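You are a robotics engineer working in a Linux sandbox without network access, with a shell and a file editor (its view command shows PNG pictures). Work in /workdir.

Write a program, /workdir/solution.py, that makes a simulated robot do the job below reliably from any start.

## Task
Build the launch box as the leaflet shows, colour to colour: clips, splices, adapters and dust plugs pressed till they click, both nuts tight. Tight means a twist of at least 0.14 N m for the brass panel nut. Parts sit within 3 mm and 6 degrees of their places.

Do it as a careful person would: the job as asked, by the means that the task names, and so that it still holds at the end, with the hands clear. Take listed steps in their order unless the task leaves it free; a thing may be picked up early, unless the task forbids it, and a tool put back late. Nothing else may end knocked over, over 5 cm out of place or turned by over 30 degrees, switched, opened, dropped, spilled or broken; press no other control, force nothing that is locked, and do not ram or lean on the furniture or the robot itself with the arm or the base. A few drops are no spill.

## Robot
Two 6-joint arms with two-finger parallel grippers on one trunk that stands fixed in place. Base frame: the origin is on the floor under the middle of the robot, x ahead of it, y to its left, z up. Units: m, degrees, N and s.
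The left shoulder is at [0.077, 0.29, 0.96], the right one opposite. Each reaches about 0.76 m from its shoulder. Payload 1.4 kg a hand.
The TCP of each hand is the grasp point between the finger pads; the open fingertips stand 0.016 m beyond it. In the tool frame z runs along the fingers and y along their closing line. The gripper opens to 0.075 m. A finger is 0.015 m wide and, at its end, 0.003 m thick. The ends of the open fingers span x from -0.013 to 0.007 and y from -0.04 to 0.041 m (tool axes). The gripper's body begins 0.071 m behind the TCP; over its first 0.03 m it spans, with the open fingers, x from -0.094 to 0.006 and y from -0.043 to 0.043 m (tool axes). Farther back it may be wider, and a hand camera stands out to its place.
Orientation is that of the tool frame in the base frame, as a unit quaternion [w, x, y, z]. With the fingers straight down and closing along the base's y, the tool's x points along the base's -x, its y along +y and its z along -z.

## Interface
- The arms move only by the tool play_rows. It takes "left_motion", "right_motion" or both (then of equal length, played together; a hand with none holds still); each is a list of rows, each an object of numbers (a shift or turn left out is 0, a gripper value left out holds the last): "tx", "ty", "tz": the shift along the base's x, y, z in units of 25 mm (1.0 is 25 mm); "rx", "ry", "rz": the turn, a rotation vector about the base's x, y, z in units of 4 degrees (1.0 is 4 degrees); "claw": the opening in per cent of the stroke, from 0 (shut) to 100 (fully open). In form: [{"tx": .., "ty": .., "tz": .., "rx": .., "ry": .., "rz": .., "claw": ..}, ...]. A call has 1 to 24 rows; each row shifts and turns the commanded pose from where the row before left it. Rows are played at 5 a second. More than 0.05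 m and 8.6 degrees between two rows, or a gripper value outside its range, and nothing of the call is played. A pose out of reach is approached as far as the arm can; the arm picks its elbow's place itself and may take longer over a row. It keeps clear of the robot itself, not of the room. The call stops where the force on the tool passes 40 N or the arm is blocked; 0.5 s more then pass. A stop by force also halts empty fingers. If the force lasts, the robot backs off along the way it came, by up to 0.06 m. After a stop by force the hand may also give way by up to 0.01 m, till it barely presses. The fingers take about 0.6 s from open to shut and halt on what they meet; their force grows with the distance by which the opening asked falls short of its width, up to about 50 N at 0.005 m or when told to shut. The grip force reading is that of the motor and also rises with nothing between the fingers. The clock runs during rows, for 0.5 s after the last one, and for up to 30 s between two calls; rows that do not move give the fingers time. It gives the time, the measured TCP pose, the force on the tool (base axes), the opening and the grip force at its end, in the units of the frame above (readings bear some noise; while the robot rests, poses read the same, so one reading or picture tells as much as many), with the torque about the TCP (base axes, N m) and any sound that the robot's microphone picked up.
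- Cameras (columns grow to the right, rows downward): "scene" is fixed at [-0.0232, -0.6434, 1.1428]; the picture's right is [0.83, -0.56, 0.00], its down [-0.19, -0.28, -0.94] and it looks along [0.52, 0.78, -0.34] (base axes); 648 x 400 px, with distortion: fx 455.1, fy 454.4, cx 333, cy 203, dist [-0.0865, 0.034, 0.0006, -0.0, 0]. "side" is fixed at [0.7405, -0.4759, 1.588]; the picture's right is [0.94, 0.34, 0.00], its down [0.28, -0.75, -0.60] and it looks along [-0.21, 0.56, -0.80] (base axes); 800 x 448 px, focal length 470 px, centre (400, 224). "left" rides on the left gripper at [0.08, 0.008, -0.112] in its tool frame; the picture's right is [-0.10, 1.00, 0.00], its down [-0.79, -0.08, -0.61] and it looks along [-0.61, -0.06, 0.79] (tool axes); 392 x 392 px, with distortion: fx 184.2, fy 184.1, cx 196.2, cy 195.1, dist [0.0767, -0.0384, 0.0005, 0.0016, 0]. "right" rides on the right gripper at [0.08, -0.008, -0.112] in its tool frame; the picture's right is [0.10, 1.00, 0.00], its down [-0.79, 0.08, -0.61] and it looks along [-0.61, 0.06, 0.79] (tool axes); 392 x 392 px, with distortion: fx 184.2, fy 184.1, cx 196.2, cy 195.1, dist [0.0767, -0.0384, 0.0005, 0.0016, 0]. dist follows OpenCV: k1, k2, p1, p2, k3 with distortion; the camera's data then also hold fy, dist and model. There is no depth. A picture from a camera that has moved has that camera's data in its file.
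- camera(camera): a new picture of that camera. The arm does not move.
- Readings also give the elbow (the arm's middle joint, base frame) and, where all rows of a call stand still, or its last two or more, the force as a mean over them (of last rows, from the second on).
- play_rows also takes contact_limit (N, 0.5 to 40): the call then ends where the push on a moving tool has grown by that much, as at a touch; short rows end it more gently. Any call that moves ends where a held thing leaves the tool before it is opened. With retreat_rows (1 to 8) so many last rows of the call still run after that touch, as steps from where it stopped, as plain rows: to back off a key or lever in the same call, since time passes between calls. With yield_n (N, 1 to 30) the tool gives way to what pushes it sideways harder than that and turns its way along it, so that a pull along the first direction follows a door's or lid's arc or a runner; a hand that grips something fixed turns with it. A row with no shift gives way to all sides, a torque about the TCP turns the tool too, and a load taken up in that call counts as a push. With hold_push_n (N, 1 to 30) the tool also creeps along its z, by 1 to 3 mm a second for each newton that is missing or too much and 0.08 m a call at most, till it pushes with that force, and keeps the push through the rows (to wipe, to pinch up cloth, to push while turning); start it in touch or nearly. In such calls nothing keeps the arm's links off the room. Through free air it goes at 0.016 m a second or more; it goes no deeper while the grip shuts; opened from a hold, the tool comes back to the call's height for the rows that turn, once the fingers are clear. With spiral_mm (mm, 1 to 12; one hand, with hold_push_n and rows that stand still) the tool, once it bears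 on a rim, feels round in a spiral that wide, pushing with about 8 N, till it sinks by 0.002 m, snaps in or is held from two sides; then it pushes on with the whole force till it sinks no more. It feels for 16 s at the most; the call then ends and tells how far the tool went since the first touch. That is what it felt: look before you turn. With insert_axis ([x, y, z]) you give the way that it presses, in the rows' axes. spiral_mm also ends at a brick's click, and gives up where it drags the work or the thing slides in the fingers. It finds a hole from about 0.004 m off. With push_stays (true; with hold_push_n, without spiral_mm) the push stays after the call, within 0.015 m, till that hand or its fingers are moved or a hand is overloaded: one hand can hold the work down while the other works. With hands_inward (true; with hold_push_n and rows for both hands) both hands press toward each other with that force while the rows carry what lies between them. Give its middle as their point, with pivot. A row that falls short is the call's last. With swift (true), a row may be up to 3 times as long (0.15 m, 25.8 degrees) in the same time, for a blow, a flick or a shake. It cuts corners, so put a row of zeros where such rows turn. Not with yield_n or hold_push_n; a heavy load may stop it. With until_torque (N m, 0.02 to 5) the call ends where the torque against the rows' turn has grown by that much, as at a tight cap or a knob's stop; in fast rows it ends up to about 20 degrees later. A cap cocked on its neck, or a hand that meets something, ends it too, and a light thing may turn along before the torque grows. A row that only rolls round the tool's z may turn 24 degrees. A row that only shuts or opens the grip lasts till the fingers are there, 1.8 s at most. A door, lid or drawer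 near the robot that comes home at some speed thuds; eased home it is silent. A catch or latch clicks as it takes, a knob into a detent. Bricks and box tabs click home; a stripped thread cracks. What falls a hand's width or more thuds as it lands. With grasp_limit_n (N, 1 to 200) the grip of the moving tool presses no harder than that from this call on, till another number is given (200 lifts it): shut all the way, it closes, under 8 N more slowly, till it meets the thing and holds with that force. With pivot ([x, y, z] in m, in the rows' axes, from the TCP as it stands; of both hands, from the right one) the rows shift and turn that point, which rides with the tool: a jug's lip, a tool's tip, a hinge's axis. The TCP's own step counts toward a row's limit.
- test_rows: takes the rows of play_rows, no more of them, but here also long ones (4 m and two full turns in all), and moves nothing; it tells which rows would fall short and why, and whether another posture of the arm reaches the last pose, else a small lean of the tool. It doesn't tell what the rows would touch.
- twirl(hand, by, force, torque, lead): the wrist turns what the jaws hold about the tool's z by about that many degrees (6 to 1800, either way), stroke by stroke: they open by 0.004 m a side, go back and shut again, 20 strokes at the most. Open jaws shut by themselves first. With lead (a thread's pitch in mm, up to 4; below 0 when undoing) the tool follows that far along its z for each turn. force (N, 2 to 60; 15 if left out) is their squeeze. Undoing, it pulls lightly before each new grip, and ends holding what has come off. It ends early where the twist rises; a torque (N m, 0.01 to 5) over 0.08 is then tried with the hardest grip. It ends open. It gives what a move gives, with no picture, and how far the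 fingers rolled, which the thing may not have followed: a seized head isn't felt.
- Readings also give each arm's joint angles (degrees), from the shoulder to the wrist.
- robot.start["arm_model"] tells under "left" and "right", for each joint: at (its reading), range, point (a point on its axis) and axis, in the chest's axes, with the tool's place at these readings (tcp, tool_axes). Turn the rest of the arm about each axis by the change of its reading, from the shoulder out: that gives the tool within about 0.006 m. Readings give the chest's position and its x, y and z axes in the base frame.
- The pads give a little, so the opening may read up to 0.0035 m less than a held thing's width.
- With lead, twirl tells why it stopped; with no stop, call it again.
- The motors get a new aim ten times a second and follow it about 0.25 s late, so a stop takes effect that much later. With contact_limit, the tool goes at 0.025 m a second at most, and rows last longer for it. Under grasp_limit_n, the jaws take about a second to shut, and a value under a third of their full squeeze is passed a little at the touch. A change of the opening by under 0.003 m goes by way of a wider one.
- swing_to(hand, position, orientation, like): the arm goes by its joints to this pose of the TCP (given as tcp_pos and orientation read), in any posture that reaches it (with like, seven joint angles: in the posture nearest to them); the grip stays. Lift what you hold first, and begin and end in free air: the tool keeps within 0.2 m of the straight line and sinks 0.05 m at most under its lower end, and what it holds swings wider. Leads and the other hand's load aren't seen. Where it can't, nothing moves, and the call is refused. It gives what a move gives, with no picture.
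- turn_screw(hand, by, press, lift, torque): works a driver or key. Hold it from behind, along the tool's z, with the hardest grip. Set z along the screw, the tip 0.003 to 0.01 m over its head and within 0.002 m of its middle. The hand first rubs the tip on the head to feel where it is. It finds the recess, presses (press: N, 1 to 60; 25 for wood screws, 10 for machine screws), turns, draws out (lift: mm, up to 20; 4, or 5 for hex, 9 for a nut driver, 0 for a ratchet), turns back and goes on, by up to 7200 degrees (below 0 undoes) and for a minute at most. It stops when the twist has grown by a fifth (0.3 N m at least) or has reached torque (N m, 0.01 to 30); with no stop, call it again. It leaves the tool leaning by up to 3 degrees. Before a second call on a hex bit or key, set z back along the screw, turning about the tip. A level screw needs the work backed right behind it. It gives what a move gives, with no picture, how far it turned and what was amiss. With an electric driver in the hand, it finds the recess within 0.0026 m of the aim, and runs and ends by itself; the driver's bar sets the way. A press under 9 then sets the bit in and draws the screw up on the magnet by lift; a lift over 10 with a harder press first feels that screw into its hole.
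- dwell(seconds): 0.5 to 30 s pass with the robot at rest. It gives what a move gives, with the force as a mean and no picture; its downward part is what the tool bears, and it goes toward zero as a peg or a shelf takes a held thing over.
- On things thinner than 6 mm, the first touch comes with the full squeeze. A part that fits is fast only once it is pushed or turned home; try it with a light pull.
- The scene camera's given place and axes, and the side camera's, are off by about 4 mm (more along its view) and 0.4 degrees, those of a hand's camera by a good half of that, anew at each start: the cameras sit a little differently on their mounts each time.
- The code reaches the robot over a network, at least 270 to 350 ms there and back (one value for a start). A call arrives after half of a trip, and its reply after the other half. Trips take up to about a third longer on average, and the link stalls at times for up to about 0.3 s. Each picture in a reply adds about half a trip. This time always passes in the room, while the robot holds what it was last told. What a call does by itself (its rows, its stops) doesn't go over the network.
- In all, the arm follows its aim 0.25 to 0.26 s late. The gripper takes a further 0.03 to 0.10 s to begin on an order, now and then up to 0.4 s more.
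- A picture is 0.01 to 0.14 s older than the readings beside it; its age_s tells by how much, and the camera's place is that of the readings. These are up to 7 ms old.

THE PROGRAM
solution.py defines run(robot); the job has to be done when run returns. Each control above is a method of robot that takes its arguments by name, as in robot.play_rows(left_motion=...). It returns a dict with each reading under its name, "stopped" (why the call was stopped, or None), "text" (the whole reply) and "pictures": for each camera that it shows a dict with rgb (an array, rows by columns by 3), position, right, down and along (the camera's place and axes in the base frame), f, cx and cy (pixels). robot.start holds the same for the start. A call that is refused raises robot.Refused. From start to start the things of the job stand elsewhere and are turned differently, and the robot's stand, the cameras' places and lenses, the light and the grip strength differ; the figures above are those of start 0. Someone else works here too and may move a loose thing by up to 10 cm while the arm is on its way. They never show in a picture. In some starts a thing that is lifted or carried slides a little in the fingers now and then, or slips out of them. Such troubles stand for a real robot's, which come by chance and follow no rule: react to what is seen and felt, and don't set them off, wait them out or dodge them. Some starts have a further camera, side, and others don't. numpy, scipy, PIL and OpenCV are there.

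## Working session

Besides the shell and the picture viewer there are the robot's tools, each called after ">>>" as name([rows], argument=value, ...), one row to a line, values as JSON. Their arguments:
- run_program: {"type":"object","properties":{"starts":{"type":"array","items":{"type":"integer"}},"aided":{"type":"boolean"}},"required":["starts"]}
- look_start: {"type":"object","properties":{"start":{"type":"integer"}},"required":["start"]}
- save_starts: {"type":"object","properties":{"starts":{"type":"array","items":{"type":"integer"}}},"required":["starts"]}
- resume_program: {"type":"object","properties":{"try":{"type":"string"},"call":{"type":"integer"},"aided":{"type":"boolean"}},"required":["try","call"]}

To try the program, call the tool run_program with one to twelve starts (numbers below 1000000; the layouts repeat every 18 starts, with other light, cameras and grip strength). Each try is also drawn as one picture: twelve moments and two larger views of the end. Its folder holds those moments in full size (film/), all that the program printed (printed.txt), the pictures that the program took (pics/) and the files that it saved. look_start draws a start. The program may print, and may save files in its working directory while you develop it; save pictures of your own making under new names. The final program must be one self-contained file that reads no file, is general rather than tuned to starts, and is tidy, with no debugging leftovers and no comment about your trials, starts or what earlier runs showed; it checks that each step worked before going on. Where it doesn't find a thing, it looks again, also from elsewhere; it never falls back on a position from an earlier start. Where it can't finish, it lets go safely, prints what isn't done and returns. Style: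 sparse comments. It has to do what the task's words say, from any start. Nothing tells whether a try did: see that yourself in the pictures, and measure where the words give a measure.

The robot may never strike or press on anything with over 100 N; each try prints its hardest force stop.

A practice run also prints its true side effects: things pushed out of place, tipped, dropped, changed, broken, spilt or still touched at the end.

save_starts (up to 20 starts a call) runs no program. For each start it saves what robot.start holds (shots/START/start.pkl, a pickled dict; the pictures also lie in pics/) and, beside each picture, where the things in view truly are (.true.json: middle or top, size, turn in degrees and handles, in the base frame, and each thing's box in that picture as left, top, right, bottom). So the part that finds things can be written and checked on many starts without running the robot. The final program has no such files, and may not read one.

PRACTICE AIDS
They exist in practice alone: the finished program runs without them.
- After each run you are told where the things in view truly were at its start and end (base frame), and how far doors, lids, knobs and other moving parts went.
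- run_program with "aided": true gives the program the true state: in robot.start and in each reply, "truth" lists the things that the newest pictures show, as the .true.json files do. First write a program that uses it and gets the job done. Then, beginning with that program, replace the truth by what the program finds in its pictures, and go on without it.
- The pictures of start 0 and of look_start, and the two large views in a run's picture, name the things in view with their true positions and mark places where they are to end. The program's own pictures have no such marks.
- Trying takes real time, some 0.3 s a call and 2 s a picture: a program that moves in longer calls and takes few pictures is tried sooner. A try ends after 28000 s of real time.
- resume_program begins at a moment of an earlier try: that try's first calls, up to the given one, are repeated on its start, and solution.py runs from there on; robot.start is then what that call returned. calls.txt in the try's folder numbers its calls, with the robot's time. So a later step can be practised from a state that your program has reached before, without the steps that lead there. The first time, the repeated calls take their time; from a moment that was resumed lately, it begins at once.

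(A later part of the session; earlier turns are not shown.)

```bash
cd /workdir; sed -n 420,660p src/g_job.py
```

```text
    def fit(self, step):
        """Feels for the seat with light touches, guided by the camera, and sends the part home."""
        arm, frame = self.left, getattr(self.bench, step.frame)
        thing, entry = arm.load, ENTRY[step.kind] * MM
        seat = seating(self.bench, arm, step, thing.local, arm.width)[1]
        if seat is None:
            raise Trouble(f'the seat of the {step.kind} is out of reach')
        mouth = shifted(seat, UP * entry)
        over = max(0.02, TABLE + 0.064 - (frame.T @ mouth)[2, 3])
        self.travel(arm, shifted(frame.T @ mouth, UP * over) @ inv(thing.local))
        self.feel(arm)
        view = arm.look()
        slid = self.depth_in_hand(view, thing) - thing.depth
        if slid > 2.5 * MM:
            thing.local = shifted(thing.local, UP * slid)
        F = self.seat_frame(frame, view)
        if over > 0.025:
            arm.glide(shifted(F @ mouth, UP * over) @ inv(thing.local))
        weight = tolerances(0.35, *((1.0, 0.25) if thing.kind == 'panel' else (1.3, 15 if thing.form.lathed else 1.2)))
        touches, poised, arm.clicked = [], False, False
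        for attempt in range(14):
            tried = [(T @ thing.local - mouth)[:2, 3] / MM for T in touches]
            aim = shifted(mouth, np.r_[next_offset(tried, PLAY[step.kind]), 0] * MM)
            if not poised:
                self.poise(arm, F @ aim, thing.local)
            # The first joint has much backlash, so a turn of it is checked by another look.
            for _ in range(3):
                F, before = self.seat_frame(frame), arm.q[0]
                arm.settle(F @ aim, thing.local, weight, 1.0, 4, **FINE)
                if abs(arm.q[0] - before) < rad(0.06) or arm.weight:
                    break
            arm.dip(thing.T[2, 3] - (F @ aim)[2, 3] + (0.012 if arm.weight else 0.007), thing.local)
            view = arm.look()
            F = self.seat_frame(frame, view)
            touches.append(inv(F) @ arm.tool)
            sunk = (mouth - touches[-1] @ thing.local)[2, 3]
            self.touched(step, aim, mouth, touches, sunk)
            if self.send_home(step, F @ seat, sunk, attempt):
                return self.leave(step, seat)
            self.feel(arm)
            if step.kind == 'panel' and self.bench.sight_stud(view, rad(0.45) * (attempt % 7) * (-1) ** attempt):
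                F, touches = frame.T, []
            poised = self.back_off(F @ mouth)
            if step.kind in CLICKING and self.came_along(frame, seat):
                return self.leave(step, seat)
            if -0.01 < sunk < 2.5 * MM and not attempt and step.kind not in ('splice', 'panel'):
                ray = unit(thing.local[:3, 3] - arm.camera[:3, 3])
                thing.local = shifted(thing.local, -sunk * (0.7 * ray / ray[2] if sunk > -2.5 * MM else UP))
        raise Trouble(f'the {step.kind} does not go in')

    def leave(self, step, seat):
        arm, thing, clicked = self.left, self.left.load, self.left.clicked
        self.release(arm, getattr(self.bench, step.frame), shifted(seat, UP * ENTRY['nut'] * MM * (step.kind == 'nut')))
        if clicked and not arm.clicked:
            thing.local, thing.on = thing.T, None
            raise Trouble(f'the {step.kind} has popped out again')
        self.fitted[step.name] = thing

    def touched(self, *a):
        pass

    def back_off(self, mouth):
        """Lifts the part off its seat; tells whether it is still poised over it."""
        arm = self.left
        for _ in range(3):
            height = arm.load.T[2, 3] - mouth[2, 3]
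            if height < 3.5 * MM:
                arm.dip(height - 0.8 * POISE, arm.load.local)
        return norm(arm.correction(mouth, arm.load.local, tolerances(1, 1, 90), (), (1,))[1] / [4 * MM, 4 * MM, 1, 0.04, 0.04, 9]) < 1

    def came_along(self, frame, seat):
        """Tells whether the frame has risen with the part, which then went home unheard, and presses both down again."""
        arm, view = self.left, self.left.look()
        M, score, _ = max((self.bench.spot(view, frame, UNSTEADY, 60, False, rise * MM) for rise in (0, 7, 14)), key=lambda f: f[1])
        if score > 0.5 and ((view.T @ M - frame.T) @ seat)[2, 3] < 4 * MM:
            return False
        arm.clicked = True
        arm.dip((arm.load.T - frame.T @ seat)[2, 3], arm.load.local)
        arm.push(15)
        arm.relax()
        return arm.clicked

    def holds_fast(self):
        """Tries the held part with a light pull."""
        arm = self.left
        arm.relax()
        before = arm.tool[2, 3]
        arm.dip(-6 * MM, arm.load.local)
        fast = arm.tool[2, 3] - before < 2.5 * MM
        if fast:
            arm.relax()
        return fast

    def send_home(self, step, seat, sunk, attempt):
        arm, thing = self.left, self.left.load

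        def short():
            return thing.T[2, 3] - seat[2, 3]

        if step.kind == 'nut':
            start = shifted(arm.tool, -UP * 4 * MM)
            axis = thing.T[:3, 3]
            arm.roll(start, -STROKE_ANGLE, axis)
            if self.holds_fast():
                return True
            arm.roll(shifted(turned(start, -UP * STROKE_ANGLE, axis), UP * 0.014), STROKE_ANGLE, axis)
            return False
        if step.kind in ('spool', 'panel'):
            if sunk > 2.5 * MM:
                arm.weight = 0.0
                arm.glide(shifted(arm.tool, -UP * short()), free_air=False)
                arm.weight = NEWTONS.get(step.kind, 0.0)
            return short() < (2 * MM if step.kind == 'panel' else 0.012)
        if sunk > 2 * MM or step.kind in ('clip', 'splice') and (attempt < 4 or sunk > MM):
            for force in (15, 25):
                if not arm.clicked and (force == 15 or short() < 0.6 * ENTRY[step.kind] * MM + MM):
                    arm.push(force)
        arm.relax()
        return arm.clicked

    def tighten(self, step):
        """Runs a started nut down in long strokes and, once it resists, proves its twist in short ones."""
        arm, nut = self.left, self.fitted[step.name]
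        idle, firm = [0.085], 0

        def start_at(F, yaw):
            return hand_at((F @ nut.local)[:3, 3] + UP * 8 * MM, yaw, 0)

        def off_start(yaw):
            q = arm.solve(start_at(self.bench.case.T, yaw))
            return np.inf if q is None else abs(q[5] - STROKE_START)

        yaw = min(rad(range(0, 360, 3)), key=off_start)
        self.travel(arm, shifted(start_at(self.bench.case.T, yaw), UP * 0.025), 0.036)
        self.poise(arm, start_at(self.seat_frame(self.bench.case), yaw))
        for _ in range(24):
            F = self.seat_frame(self.bench.case)
            start, axis = start_at(F, yaw), (F @ nut.local)[:3, 3]
            arm.settle(start, weight=tolerances(1.2, 2, 10), tries=2)
            arm.relax()
            arm.grip(0, grasp_limit_n=28 + 3 * firm)
            if arm.width < 0.016:
                self.bench.parts.remove(self.fitted.pop(step.name))
                raise Trouble('the nut has come off its stud')
            before = arm.q[5]
            reply = arm.roll(start, -rad(40) if firm else -STROKE_ANGLE, axis, until_torque=0.6 if firm else 0.28)
            angle, torque = arm.q[5] - before, reply['left_torque'][2]
            self.stroked(nut, angle, reply)
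            nut.turned += angle
            nut.local = shifted(step.seat, UP * ENTRY['nut'] * MM * max(0.0, 1 - nut.turned / THREAD))
            resistance = torque - np.median(idle)
            if firm and resistance > TIGHT or firm == 5:
                return self.let_go(arm, 0.015)
            firm = firm + 1 if reply['stopped'] or resistance > 0.09 else 0
            idle += [torque] * (not firm)
            arm.relax()
            arm.grip(0.036)
            arm.roll(turned(start, -UP * angle, axis), angle, axis, pace=0.12, swift=True)
        raise Trouble('the nut does not get tight')

    def stroked(self, *a):
        pass

    def check_panel(self):
        bench, view = self.bench, self.left.look()
        M, score, _ = bench.spot(view, bench.panel, UNSTEADY, 60, False)
        T = view.T @ M
        if score > 0.58 and apply(T, outline(bench.panel))[:, 2].max() > TABLE + (LEDGE + 4) * MM:
            bench.panel.on, bench.panel.local = None, flat(*T[:2, 3], yaw_of(T), T[2, 3])
            del self.fitted[PANEL_STEP.name]
            raise Trouble('the panel is not down on its ledges')

    # ------------------------------------------------------------ the whole

    def do(self, step):
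        if self.unsure or not self.case_at_hand():
            self.bring_case()
        if step.name not in self.fitted:
            self.fetch(step)
            self.fit(step)
        if step.kind == 'panel':
            self.check_panel()
        if step.kind == 'nut':
            self.tighten(step)

    def recover(self):
        """Frees both hands, setting down what they hold."""
        for arm in (self.left, self.right):
            thing = arm.load
            if thing:
                arm.grip(0)
                if arm.width < 0.5 * arm.held_width:
                    thing.local, thing.on = flat(*thing.T[:2, 3], yaw_of(thing.T)), None
                    arm.load, arm.weight = None, 0.0
                else:
                    self.rise(arm)
                    goal, grasp = thing.origin, Grasp(0, arm.tool, thing.local, arm.width + 0.012, arm.width, None)
                    with contextlib.suppress(Trouble):
                        goal = transfer(self.bench, self.left, [(arm, grasp)], thing, self.rng).goal
                    self.set_down(arm, goal)
            if arm.tool[2, 3] < TABLE + 0.11 and not arm.clear:
                self.let_go(arm, max(0.008, 0.02 - arm.width))

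    def persist(self, action, *arguments):
        for tries_left in range(7, -1, -1):
            try:
                self.recover()
                action(*arguments)
                self.unsure = False
                return
            except Trouble as trouble:
                self.unsure = True
                print(f'Trying again: {trouble}.' if tries_left else f'Giving up: {trouble}.')
                if not tries_left:
                    raise

    def withdraw(self):
        for arm in (self.left, self.right):
            self.park(arm)

    def build(self):
        try:
            self.persist(self.survey)
            self.persist(self.prepare)
            while self.todo:
                self.persist(self.do, self.todo[0])
                self.todo.pop(0)
        except Trouble:
            print('Not done:', ', '.join(step.name for step in self.todo))
        with contextlib.suppress(Trouble):
            self.persist(self.withdraw)


def run(robot):
    Job(robot).build()
```

```bash
cd /workdir; cat src/d_world.py
```

```text
# ---------------------------------------------------------------- what stands where

FREE = np.eye(6)
CASE, PANEL = Model(case_solids()), Model(panel_solids())
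SHUT_CASE = Model(case_solids(), raised(panel_solids(), LEDGE))
SEATED_PANEL = Model(panel_solids(), raised(case_solids(), -LEDGE))
FORM = dict(SHAPE, case=CASE, panel=PANEL)
KINDS = {RED: ['clip'], ORANGE: ['spool'], PURPLE: ['splice'], WARM: ['spool', 'nut', 'adapter', 'plug'],
         GREEN: ['adapter', 'plug'], TEAL: ['adapter', 'plug'], BLUE: ['adapter', 'plug']}
AREA = dict(spool=2500e-6, clip=500e-6, splice=300e-6, nut=470e-6, adapter=400e-6, plug=200e-6)
BRASS_SATURATION = 0.5
TRAY_FLOOR = 6 * MM
CELL = 0.005
CELLS = np.stack(np.meshgrid(np.arange(0.24, 0.88, CELL), np.arange(-0.52, 0.78, CELL), TABLE), -1)[:, :, 0]


class Thing:
    """A part, the case, the panel or a fixture. Its pose is kept relative to the thing or arm that it is on."""

    def __init__(self, kind, hue=None, T=None, form=None):
        self.kind, self.hue, self.local, self.own_form = kind, hue, T, form
        self.on = self.origin = None
        self.blobs, self.failed = [], []
        self.known = self.grounded = False
        self.turned = self.depth = 0.0

    @property
    def form(self):
        return self.own_form or FORM[self.kind]

    @property
    def held(self):
        return isinstance(self.on, Arm)

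    @property
    def T(self):
        return self.local if self.on is None else (self.on.tool if self.held else self.on.T) @ self.local

    @property
    def centre(self):
        return apply(self.T, self.form.middle)

    @property
    def hull(self):
        return apply(self.T, self.form.hull)

    @property
    def lift(self):
        return self.hull[:, 2].min() - TABLE

    @property
    def girth(self):
        return norm((self.hull - self.centre)[:, :2], axis=1).max()

    def spacing(self, X):
        """How far points are from the thing's footprint."""
        if self.kind in SHAPE:
            return norm(X[..., :2] - self.centre[:2], axis=-1) - self.girth
        d = abs(apply(inv(self.T), X)[..., :2]) - self.form.size[:2] / 2
        return norm(np.maximum(d, 0), axis=-1) + np.minimum(d.max(-1), 0)

    def put(self, T):
        if isinstance(self.on, Thing):
            self.on.put(T @ inv(self.local))
        else:
            self.local = inv(self.on.tool) @ T if self.held else T

    def doubt(self, kind):
        """How unlike that kind the part's blobs are."""
        if self.known:
            return 0.0 if kind == self.kind else np.inf
        area = np.median([b.area(self.centre) for b in self.blobs])
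        return 3 * abs(np.log(area / AREA[kind])) + off_colour(self.blobs, kind) + 1 / len(self.blobs)

    def sighted(self, blob, height):
        self.blobs = [b for b in self.blobs if b.whole] + [blob]
        centre = triangulate(self.blobs, height)
        self.local = pose(p=centre - self.form.middle)
        self.kind = min(KINDS[self.hue], key=self.doubt)
        self.local = pose(p=centre - self.form.middle)


def off_colour(blobs, kind):
    brass = np.percentile([b.saturation for b in blobs], 75) > BRASS_SATURATION
    return blobs[0].hue == WARM and kind != 'spool' and brass != (kind == 'nut')


def triangulate(blobs, height, weight=0.03):
    across = [np.eye(3) - np.outer(b.ray, b.ray) for b in blobs]
    return np.linalg.solve(sum(across) + weight * np.outer(UP, UP),
                           sum(A @ b.eye for A, b in zip(across, blobs)) + weight * height * UP)


def rests(kind, leaning):
    """The orientations in which a part can come to rest, each with the turns to try and a handicap."""
    shape, full = SHAPE[kind], rad(np.arange(0, 360, 22.5))
    turns = full[:1] if shape.lathed else full[:8]
    if leaning:
        slants = [rot_y(rad(a)) @ rot_z(rad(b)) for a in (35, 130) for b in ([0] if shape.lathed else [0, 90])]
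        return [(R, full, 1.5) for R in slants] + [(np.eye(3), turns, 1.4)]
    overturned = [(rot_x(np.pi), turns, 1.17 if kind == 'adapter' else 1.35)] if kind != 'spool' else []
    return [(np.eye(3), turns, 1.0)] + [(R, full, 1.09 if kind == 'splice' else 1.15) for R in shape.sides()] + overturned


def fixture(contour):
    """A tray or the leaflet as a box round its outline. Only the leaflet's near side lies on the table."""
    X = CELLS[contour[:, 0, 1], contour[:, 0, 0]]
    leaflet = X[:, 0].max() > 0.8
    if not leaflet:
        # Pale parts beside a tray show as bumps in its outline.
        inside = cv2.drawContours(np.zeros(CELLS.shape[:2], np.uint8), [contour], 0, 1, cv2.FILLED) > 0
        rows, columns = inside.sum(1, keepdims=True), inside.sum(0)
        X = CELLS[inside & (rows > 0.6 * np.median(rows[rows > 0])) & (columns > 0.6 * np.median(columns[columns > 0]))]

    def bulk(R):
        return (X @ R)[:, 0].mean() - (X @ R)[:, 0].min() if leaflet else np.ptp(X @ R, axis=0)[:2].prod()

    R = min((rot_z(a) for a in rad(range(-45, 45))), key=bulk)
    low, high = (X @ R).min(0), (X @ R).max(0)
    dx, dy, _ = (high - low) / MM + 4
    solids = [box(0, 0, 0, 50, dx, dy)] if leaflet else [box(0, 0, 0, 6, dx, dy), box(0, 0, 0, 15, dx - 16, dy - 16)]
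    return Thing('leaflet' if leaflet else 'tray', T=pose(R, R @ (low + high) / 2), form=Solids(solids))


def clearance(X, thing, cap):
    near = X[norm(X - thing.centre, axis=1) < thing.form.radius + cap]
    return min(cap, thing.form.distances(apply(inv(thing.T), near)).min()) if len(near) else cap


class Bench:
    """All that is known of the table top."""

    def __init__(self):
        self.case, self.panel = Thing('case'), Thing('panel')
        self.parts, self.fixtures, self.reserved, self.strays = [], [], [], []
        self.edges = None

    @property
    def frames(self):
        return [t for t in (self.case, self.panel) if t.local is not None]

    @property
    def things(self):
        return self.frames + self.parts + self.fixtures

    @property
    def loose(self):
        return [p for p in self.parts if p.on is None]

    @property
    def shut(self):
        return self.panel.on is self.case

    @contextlib.contextmanager
    def keeping_off(self, place):
        """Nothing is set down on the place meanwhile."""
        self.reserved.append(place)
        try:
            yield place
        finally:
            self.reserved.remove(place)

    def model(self, frame):
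        return frame.form if not self.shut else SHUT_CASE if frame is self.case else SEATED_PANEL

    def on_show(self):
        """The held part and those fitted parts that the panel does not cover."""
        return [p for p in self.parts if p.on and (not self.shut or p.kind in ('nut', 'adapter', 'plug'))]

    def first_hit(self, eye, rays):
        """How far each ray goes before it meets case or panel."""
        return np.min([np.full(len(rays), np.inf)] + [
            f.form.cast(apply(inv(f.T), eye), rays @ f.T[:3, :3])[0] for f in self.frames], axis=0)

    def open_to(self, eye, X, margin):
        return self.first_hit(eye, unit(X - eye)) > norm(X - eye, axis=1) - margin

    def in_plain_sight(self, eye, centre, radius):
        return self.open_to(eye, centre + radius * np.r_[[[0, 0, 0]], FREE[:2, :3], -FREE[:2, :3]], radius).all()

    # ------------------------------------------------------------ case and panel

    def marks(self, frame):
        if frame is self.panel:
            return [(CLASS[k], c) for _, c, _, k in PANEL.paint]
        wound = {p.hue for p in self.parts if p.on is self.case and p.kind == 'spool'}
        return [(CLASS[k], np.array([x, y, 30 if CLASS[k] in wound else 9]) * MM) for k, (x, y) in HUBS.items()]

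    def guesses(self, view, frame):
        """Poses of the frame that put its coloured marks on blobs."""
        marks, z = self.marks(frame), TABLE if frame.local is None else frame.T[2, 3]
        blobs = {hue: view.blobs(hue)[:6] for hue, _ in marks}
        out = []
        for (hue_a, a), (hue_b, b) in itertools.combinations(marks, 2):
            for A, B in itertools.product(blobs[hue_a], blobs[hue_b]):
                A, B = A.at_height(z + a[2]), B.at_height(z + b[2])
                if norm(b - a) > 0.07 and abs(norm((B - A)[:2]) / norm((b - a)[:2]) - 1) < 0.16:
                    R = rot_z(bearing(B - A) - bearing(b - a))
                    T = pose(R, (A + B) / 2 - R @ (a + b) / 2)
                    uv = np.int32(np.clip(view.pixel(apply(T, [c for _, c in marks])) + 0.5, 0, view.size - 1))
                    hits = np.mean(view.colours[uv[:, 1], uv[:, 0]] == [hue for hue, _ in marks])
                    if hits >= 0.5 or frame is self.case:
                        out.append((hits, T))
        return [T for _, T in sorted(out, key=lambda o: -o[0])[:4]]

    def spot(self, view, frame, spread, least=130, search=True, rise=0.0):
        """The frame's pose in the camera's frame, the share of its edges met, and the information on it."""
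        model, camera = self.model(frame), inv(view.T)
        pieces = [apply(p.T, np.vstack(rings(s))) for p in self.on_show() for s in p.form.solids]
        if frame is self.case and not self.shut and self.panel.local is not None and self.panel.lift > 0.02:
            pieces.append(self.panel.hull)
        view.hidden = view.hand | view.covered(pieces, 3)
        fits = [(None, 0.0, None)]
        if frame.local is not None:
            fits.append(fit_edges(view, model, camera @ shifted(frame.T, UP * rise), (6, 4, 2.5, 2), spread, least))
        if search and fits[-1][1] < 0.75:
            for T, turn in itertools.product(self.guesses(view, frame), rad([0, -7, 7])):
                if fits[-1][1] < 0.75:
                    fits.append(fit_edges(view, model, camera @ T @ pose(rot_z(turn)), (9, 6, 4, 2.5, 2),
                                          np.maximum(spread, [0.02, 0.02, 0, 0, 0, 0.1]), max(least, 130)))
        return max(fits, key=lambda f: f[1])

    def trace(self, view, frame, least=130, search=True):
        """Updates where the frame stands by its own edges; returns its pose as this view has it, or None."""
        M, score, _ = self.spot(view, frame, [5 * MM, 5 * MM, 1.5 * MM, rad(0.4), rad(0.4), rad(2)], least, search)
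        if score < 0.58:
            return None
        T = view.T @ M
        frame.put(flat(T[0, 3], T[1, 3], yaw_of(T), TABLE if frame.local is None else frame.T[2, 3]))
        return T

    def track(self, view, frame, least=130, search=True):
        """Like trace. Once the case is shut, either frame tells where the other is, but for the play between them."""
        if not self.shut:
            return self.trace(view, frame, least, search)
        P = self.trace(view, self.panel, max(least, 130) if frame is self.case else least, False)
        if P is None:
            T = self.trace(view, self.case, max(least, 130), False)
            if T is not None:
                return T if frame is self.case else T @ self.panel.local
            P = self.trace(view, self.panel, least, search)
        if P is None or frame is self.panel:
            return P
        T = P @ inv(self.panel.local)
        M, score, _ = fit_edges(view, SHUT_CASE, inv(view.T) @ T, (2.5, 2), [0.3 * MM] * 2 + [1e-6] * 3 + [0.003], 60)
        return view.T @ M if score > 0.5 and norm(gap(T, view.T @ M)[:3]) < 2 * MM else T

    def sight_stud(self, view, turn):
        """With the panel lying on the studs, corrects the case's place by the bright one that shows in a hole.

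        The other hole cannot be seen into, so the case is also given a trial turn about this stud."""
        eye, P = view.T[:3, 3], view.tool @ self.panel.local
        xy = min(STUDS, key=lambda xy: norm(apply(P, np.array([*xy, 0]) * MM) - eye))
        hole, stud = apply(P, np.array([*xy, PLATE]) * MM), apply(self.case.T, np.array([*xy, STUD_TOP]) * MM)
        grid = np.mgrid[-6:6.1:0.25, -6:6.1:0.25, 0:1].reshape(3, -1).T * MM
        X, found = hole + grid[norm(grid, axis=1) < 2.8 * MM], hole
        if view.steepness(hole) < 0.8 or not view.shows(view.pixel(X)).all():
            return False
        if hole[2] > stud[2] - 1.5 * MM:
            light = view.sample(view.pixel(X)[None])[0].mean(1)
            X = X + (X - eye) * PLATE * MM / (eye - hole)[2]
            centres = X.mean(0) + grid[norm(grid, axis=1) < 5 * MM]
            masks = np.clip((2.5 * MM - norm(X - centres[:, None], axis=2)) / MM + 0.5, 0, 1)
            match = unit(masks - masks.mean(1, keepdims=True)) @ unit(light - light.mean())
            if match.max() < 0.8 or np.ptp(light) < 40:
                return False
            found = centres[match.argmax()]
        self.case.put(shifted(turned(self.case.T, UP * turn, stud), (found - stud) * [1, 1, 0]))
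        return True

    def calibrate(self, view):
        """Feeds the view's sightings of case and panel to the rig; tells whether one was taken."""
        rig, taken = view.arm.rig, False
        for frame in (self.case, self.panel):
            M, score, information = self.spot(view, frame, [0.02] * 3 + [0.08] * 3)
            if score < 0.62 or norm(M[:3, 3]) > 0.42:
                continue
            T = view.T @ M
            fits = frame.local is not None and rig.update(view, frame.kind, M, information)
            if not fits and (frame.local is None or score > 0.7 and norm(gap(frame.T, T)[:2]) > 0.015):
                rig.reset(frame.kind, T)
                fits = rig.update(view, frame.kind, M, information)
            if fits:
                frame.put(rig.place(frame.kind))
                view.arm.locate(view)
                taken = True
        return taken

    # ------------------------------------------------------------ the table

    def table_colours(self, view, X):
        """The view's colours at points of the table's plane, masked where it does not show them."""
        uv, away = view.pixel(X), X - view.T[:3, 3]
        view.hidden = view.hand | view.covered([t.hull for t in self.frames], 3)
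        shown = view.shows(uv) & (norm(away, axis=-1) < 0.45) & (away @ view.T[:3, 2] > 0.05)
        return np.ma.array(view.sample(uv).clip(0), mask=np.repeat(~shown[..., None], 3, -1))

    def edge(self, views, axis, start, end, span):
        """Where, going outward along an axis, the first long and sharp change of colour lies."""
        steps = np.arange(start, end, np.sign(end - start) * 2 * MM)
        X = steps[:, None, None] * FREE[axis, :3] + np.linspace(*span, 80)[:, None] * FREE[1 - axis, :3] + UP * TABLE
        rgb = np.ma.log(np.ma.concatenate([self.table_colours(view, X) for view in views], 1) + 10)
        change = abs(rgb[4:] - rgb[:-4]).max(2)
        return steps[4:][np.argmax(np.r_[(np.ma.median(change, 1).filled(1) > 0.11)[:-1], True])]

    def chart(self, views):
        """Finds the table's extent and the white things on it: trays and the leaflet."""
        self.edges = [self.edge(views, 0, 0.42, 0.24, (-0.3, 0.52)), self.edge(views, 1, 0.44, 0.85, (0.37, 0.75)),
                      self.edge(views, 1, -0.25, -0.6, (0.37, 0.75)) + 0.035]
        seen, white = np.zeros((2,) + CELLS.shape[:2])
        for view in views:
            rgb = self.table_colours(view, CELLS)
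            shown = ~rgb.mask[..., 0]
            light, saturation = rgb.data[shown].mean(1), hue_saturation(rgb.data[shown] / view.cast)[1]
            seen[shown] += 1
            white[shown] += (saturation < 0.25) & (light > 1.5 * np.percentile(np.r_[light[saturation < 0.2], 100], 35))
        white = cv2.morphologyEx(np.uint8((white > 0.5 * seen) & (self.from_edge(CELLS) > 0)), cv2.MORPH_CLOSE, np.ones((3, 3)))
        self.fixtures = [fixture(contour) for contour in cv2.findContours(white, cv2.RETR_EXTERNAL, cv2.CHAIN_APPROX_NONE)[0]
                         if cv2.contourArea(contour) * CELL ** 2 > 0.002]

    def from_edge(self, X):
        near, left, right = self.edges
        return np.min([X[..., 0] - near, left - X[..., 1], X[..., 1] - right], axis=0)

    # ------------------------------------------------------------ small parts

    def paint(self, view, hue, but=None):
        """Where this colour shows without there being a loose part."""
        pieces = [p.hull for p in self.on_show() if p.hue == hue and p is not but]
        for frame in self.frames:
            marks = frame.form.paint[:1] if self.shut and frame is self.case else frame.form.paint
            pieces += [apply(frame.T, np.vstack(rings(s))) for s in marks if CLASS[s[3]] == hue]
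        return view.covered(pieces, 4)

    def height_for(self, blob):
        """The likely height of a blob's middle."""
        on_panel = self.shut and self.case.spacing(blob.at_height(TABLE + 0.06)) < 0
        return TABLE + (0.06 if on_panel else 0.01)

    def in_print(self, X):
        return any(t.kind == 'leaflet' and t.spacing(X) < -4 * MM for t in self.fixtures)

    def notice(self, view):
        """Adds the loose parts that the view shows and forgets those that it shows to be gone."""
        eye = view.T[:3, 3]
        for hue in HUES:
            loose, met = [p for p in self.loose if p.hue == hue], []
            paint = self.paint(view, hue)
            for blob in view.blobs(hue, paint):
                part = min(loose, key=lambda p: blob.miss(p.centre) - p.form.radius, default=None)
                if part is None or blob.miss(part.centre) > part.form.radius + 7 * MM:
                    X = blob.at_height(self.height_for(blob))
                    plausible = (self.from_edge(X) > -0.015 and X[0] < 0.8 and norm(X - eye) < 0.42 and not self.in_print(X)
                                 and (90e-6 if blob.whole else 250e-6) < blob.area(X) < 5000e-6
                                 and (hue == PURPLE or blob.slenderness() < 3.5)
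                                 and not any(k == hue and blob.miss(Y) < 0.012 for k, Y in self.strays))
                    if not plausible:
                        continue
                    part = Thing(KINDS[hue][0], hue)
                    loose.append(part)
                    self.parts.append(part)
                if part not in met and not part.known and (blob.whole or not part.blobs):
                    part.sighted(blob, self.height_for(blob))
                met.append(part)
            for part in loose:
                if self.in_print(part.centre) or part not in met and self.surely_gone(view, part, paint):
                    self.parts.remove(part)

    def surely_gone(self, view, part, paint):
        eye, place = view.T[:3, 3], view.covered([part.hull], 2)
        screen = view.covered([t.hull for t in self.things if t.held], 3)
        return (norm(part.centre - eye) < 0.34 and view.shows(view.pixel(part.hull), 6).all() and place.any()
                and not (view.hand | screen | paint | (view.colours > 0))[place].any()
                and self.in_plain_sight(eye, part.centre, 6 * MM))

    def blob_of(self, view, part):
        centre, radius = part.centre, part.form.radius
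        near = [b for b in view.blobs(part.hue, self.paint(view, part.hue, part)) if b.miss(centre) < radius + 7 * MM]
        return max(near, key=lambda b: b.angle * np.exp(-(b.miss(centre) / radius) ** 2), default=None)

    def patch(self, view, part, centre, radius):
        eye, screened = view.T[:3, 3], view.fingers.copy()
        if not self.in_plain_sight(eye, centre, radius):
            v, u = np.nonzero(view.covered([centre + radius * np.r_[np.eye(3), -np.eye(3)] * 1.8]))
            near = self.first_hit(eye, view.rays(np.c_[u, v]) @ view.T[:3, :3].T) < norm(centre - eye) - radius
            screened[v[near], u[near]] = True
        others = [p.hull for p in self.loose if p.hue == part.hue and p is not part]
        others += [t.hull for t in self.fixtures if t.kind == 'leaflet' and part.hue == WARM]
        return Patch(view, part.hue, centre, radius, screened, self.paint(view, part.hue, part) | view.covered(others, 3))

    def identify(self, part, views):
        """Finds a part's kind and pose from two views; False if they show no such part."""
        blobs = [self.blob_of(view, part) for view in views]
        if None in blobs:
            return False
        X = triangulate(blobs, part.centre[2], 0.003)
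        if max(b.miss(X) for b in blobs) > 5 * MM:
            return False
        big = np.mean([b.area(X) for b in blobs]) > 1000e-6
        kinds = KINDS[part.hue]
        if part.hue == WARM:
            kinds = ['spool'] if big else kinds[1:]
        patches = [self.patch(view, part, X, max(SHAPE[k].radius for k in kinds) + 3 * MM) for view in views]
        fits, propped = [], any(t is not part and t.spacing(X) < 0.012 for t in self.things)
        for leaning, kind in itertools.product((False, True), kinds):
            if leaning and (big or not propped or min(f[0] for f in fits) < 0.05):
                break
            shape, freedom = SHAPE[kind], list(range(6)) if leaning else [0, 1, 2, 5]
            for R, turns, handicap in rests(kind, leaning):
                trials = [pose(rot_z(a) @ R, X - rot_z(a) @ R @ shape.middle) for a in turns]
                start = min(trials, key=lambda T: sum(np.sum(p.misfit(shape, T) ** 2) for p in patches))
                for T in [start] + [turned(start, UP * np.pi, X)] * int(kind in ('splice', 'adapter') and abs(R[2, 2]) < 0.2):
                    T, cost = fit_part(shape, patches, T, FREE[freedom], np.repeat([0.01, 0.5], 3)[freedom], 4 + 3 * leaning)
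                    swapped = part.origin is not None and abs(T[2, 2]) < 0.5 and T[:3, 2] @ part.T[:3, 2] < -0.7
                    fits.append((cost * handicap * (1 + off_colour(blobs, kind) + 0.15 * swapped), kind, T))
        cost, kind, T = min(fits, key=lambda f: f[0])
        if cost > 0.35:
            return False
        part.kind, part.local, part.known = kind, T, True
        self.ground(part)
        return True

    def ground(self, part):
        """Sets a part down on the table or on a tray unless something else may bear it."""
        under = [t for t in self.things if t is not part and t.spacing(part.centre) < 3 * MM]
        on_tray = any(t.kind == 'tray' and t.spacing(part.centre) < -6 * MM for t in under)
        floor = TRAY_FLOOR if on_tray and (part.lift > 2 * MM or not part.failed) else 0.0
        part.grounded = part.lift < floor + (2.5 * MM if under else 8 * MM if part.failed else np.inf)
        if part.grounded:
            part.put(shifted(part.T, UP * (floor - part.lift)))

    def correct(self, view, part, turning=True):
        """Refits a standing part; False if it is not there. A grazing view tells its height, not its turn."""
        steep, blob = view.steepness(part.centre), self.blob_of(view, part)
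        rise, turns = np.interp(steep, [0.25, 0.6], [0.8, 0.3]), [UP] * int(turning and steep > 0.36)
        return blob is not None and (self.refit(view, part, rise, turns, blob) or steep < 0.45 and blob.miss(part.centre) < 3 * MM)

    def refit(self, view, part, rise, turns, blob=None):
        """Corrects a part's pose across the line of sight; rise weighs height against place. False: no fit."""
        T, ray = part.T, unit(part.centre - view.T[:3, 3])
        side = unit(np.cross(UP, ray))
        ways = np.array([side, unit(np.cross(ray, side) * [1, 1, rise ** 2])])
        if blob and blob.whole and blob.miss(part.centre) > 4 * MM + 0.1 * part.form.radius:
            steps = np.linalg.solve(np.column_stack([*ways, -blob.ray]), blob.eye - part.centre)
            T = shifted(T, steps[:2] @ ways)
        turns = [a for a in turns if not part.form.lathed or abs(a @ T[:3, 2]) < 0.9]
        freedom = [np.r_[w, 0, 0, 0] for w in ways] + [np.r_[0, 0, 0, a] for a in turns]
        patch = self.patch(view, part, apply(T, part.form.middle), part.form.radius + 4 * MM)
        T, cost = fit_part(part.form, [patch], T, freedom, [0.01] * 2 + [0.2] * len(turns))
        if cost < 0.3:
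            part.put(T)
        return cost < 0.3
```

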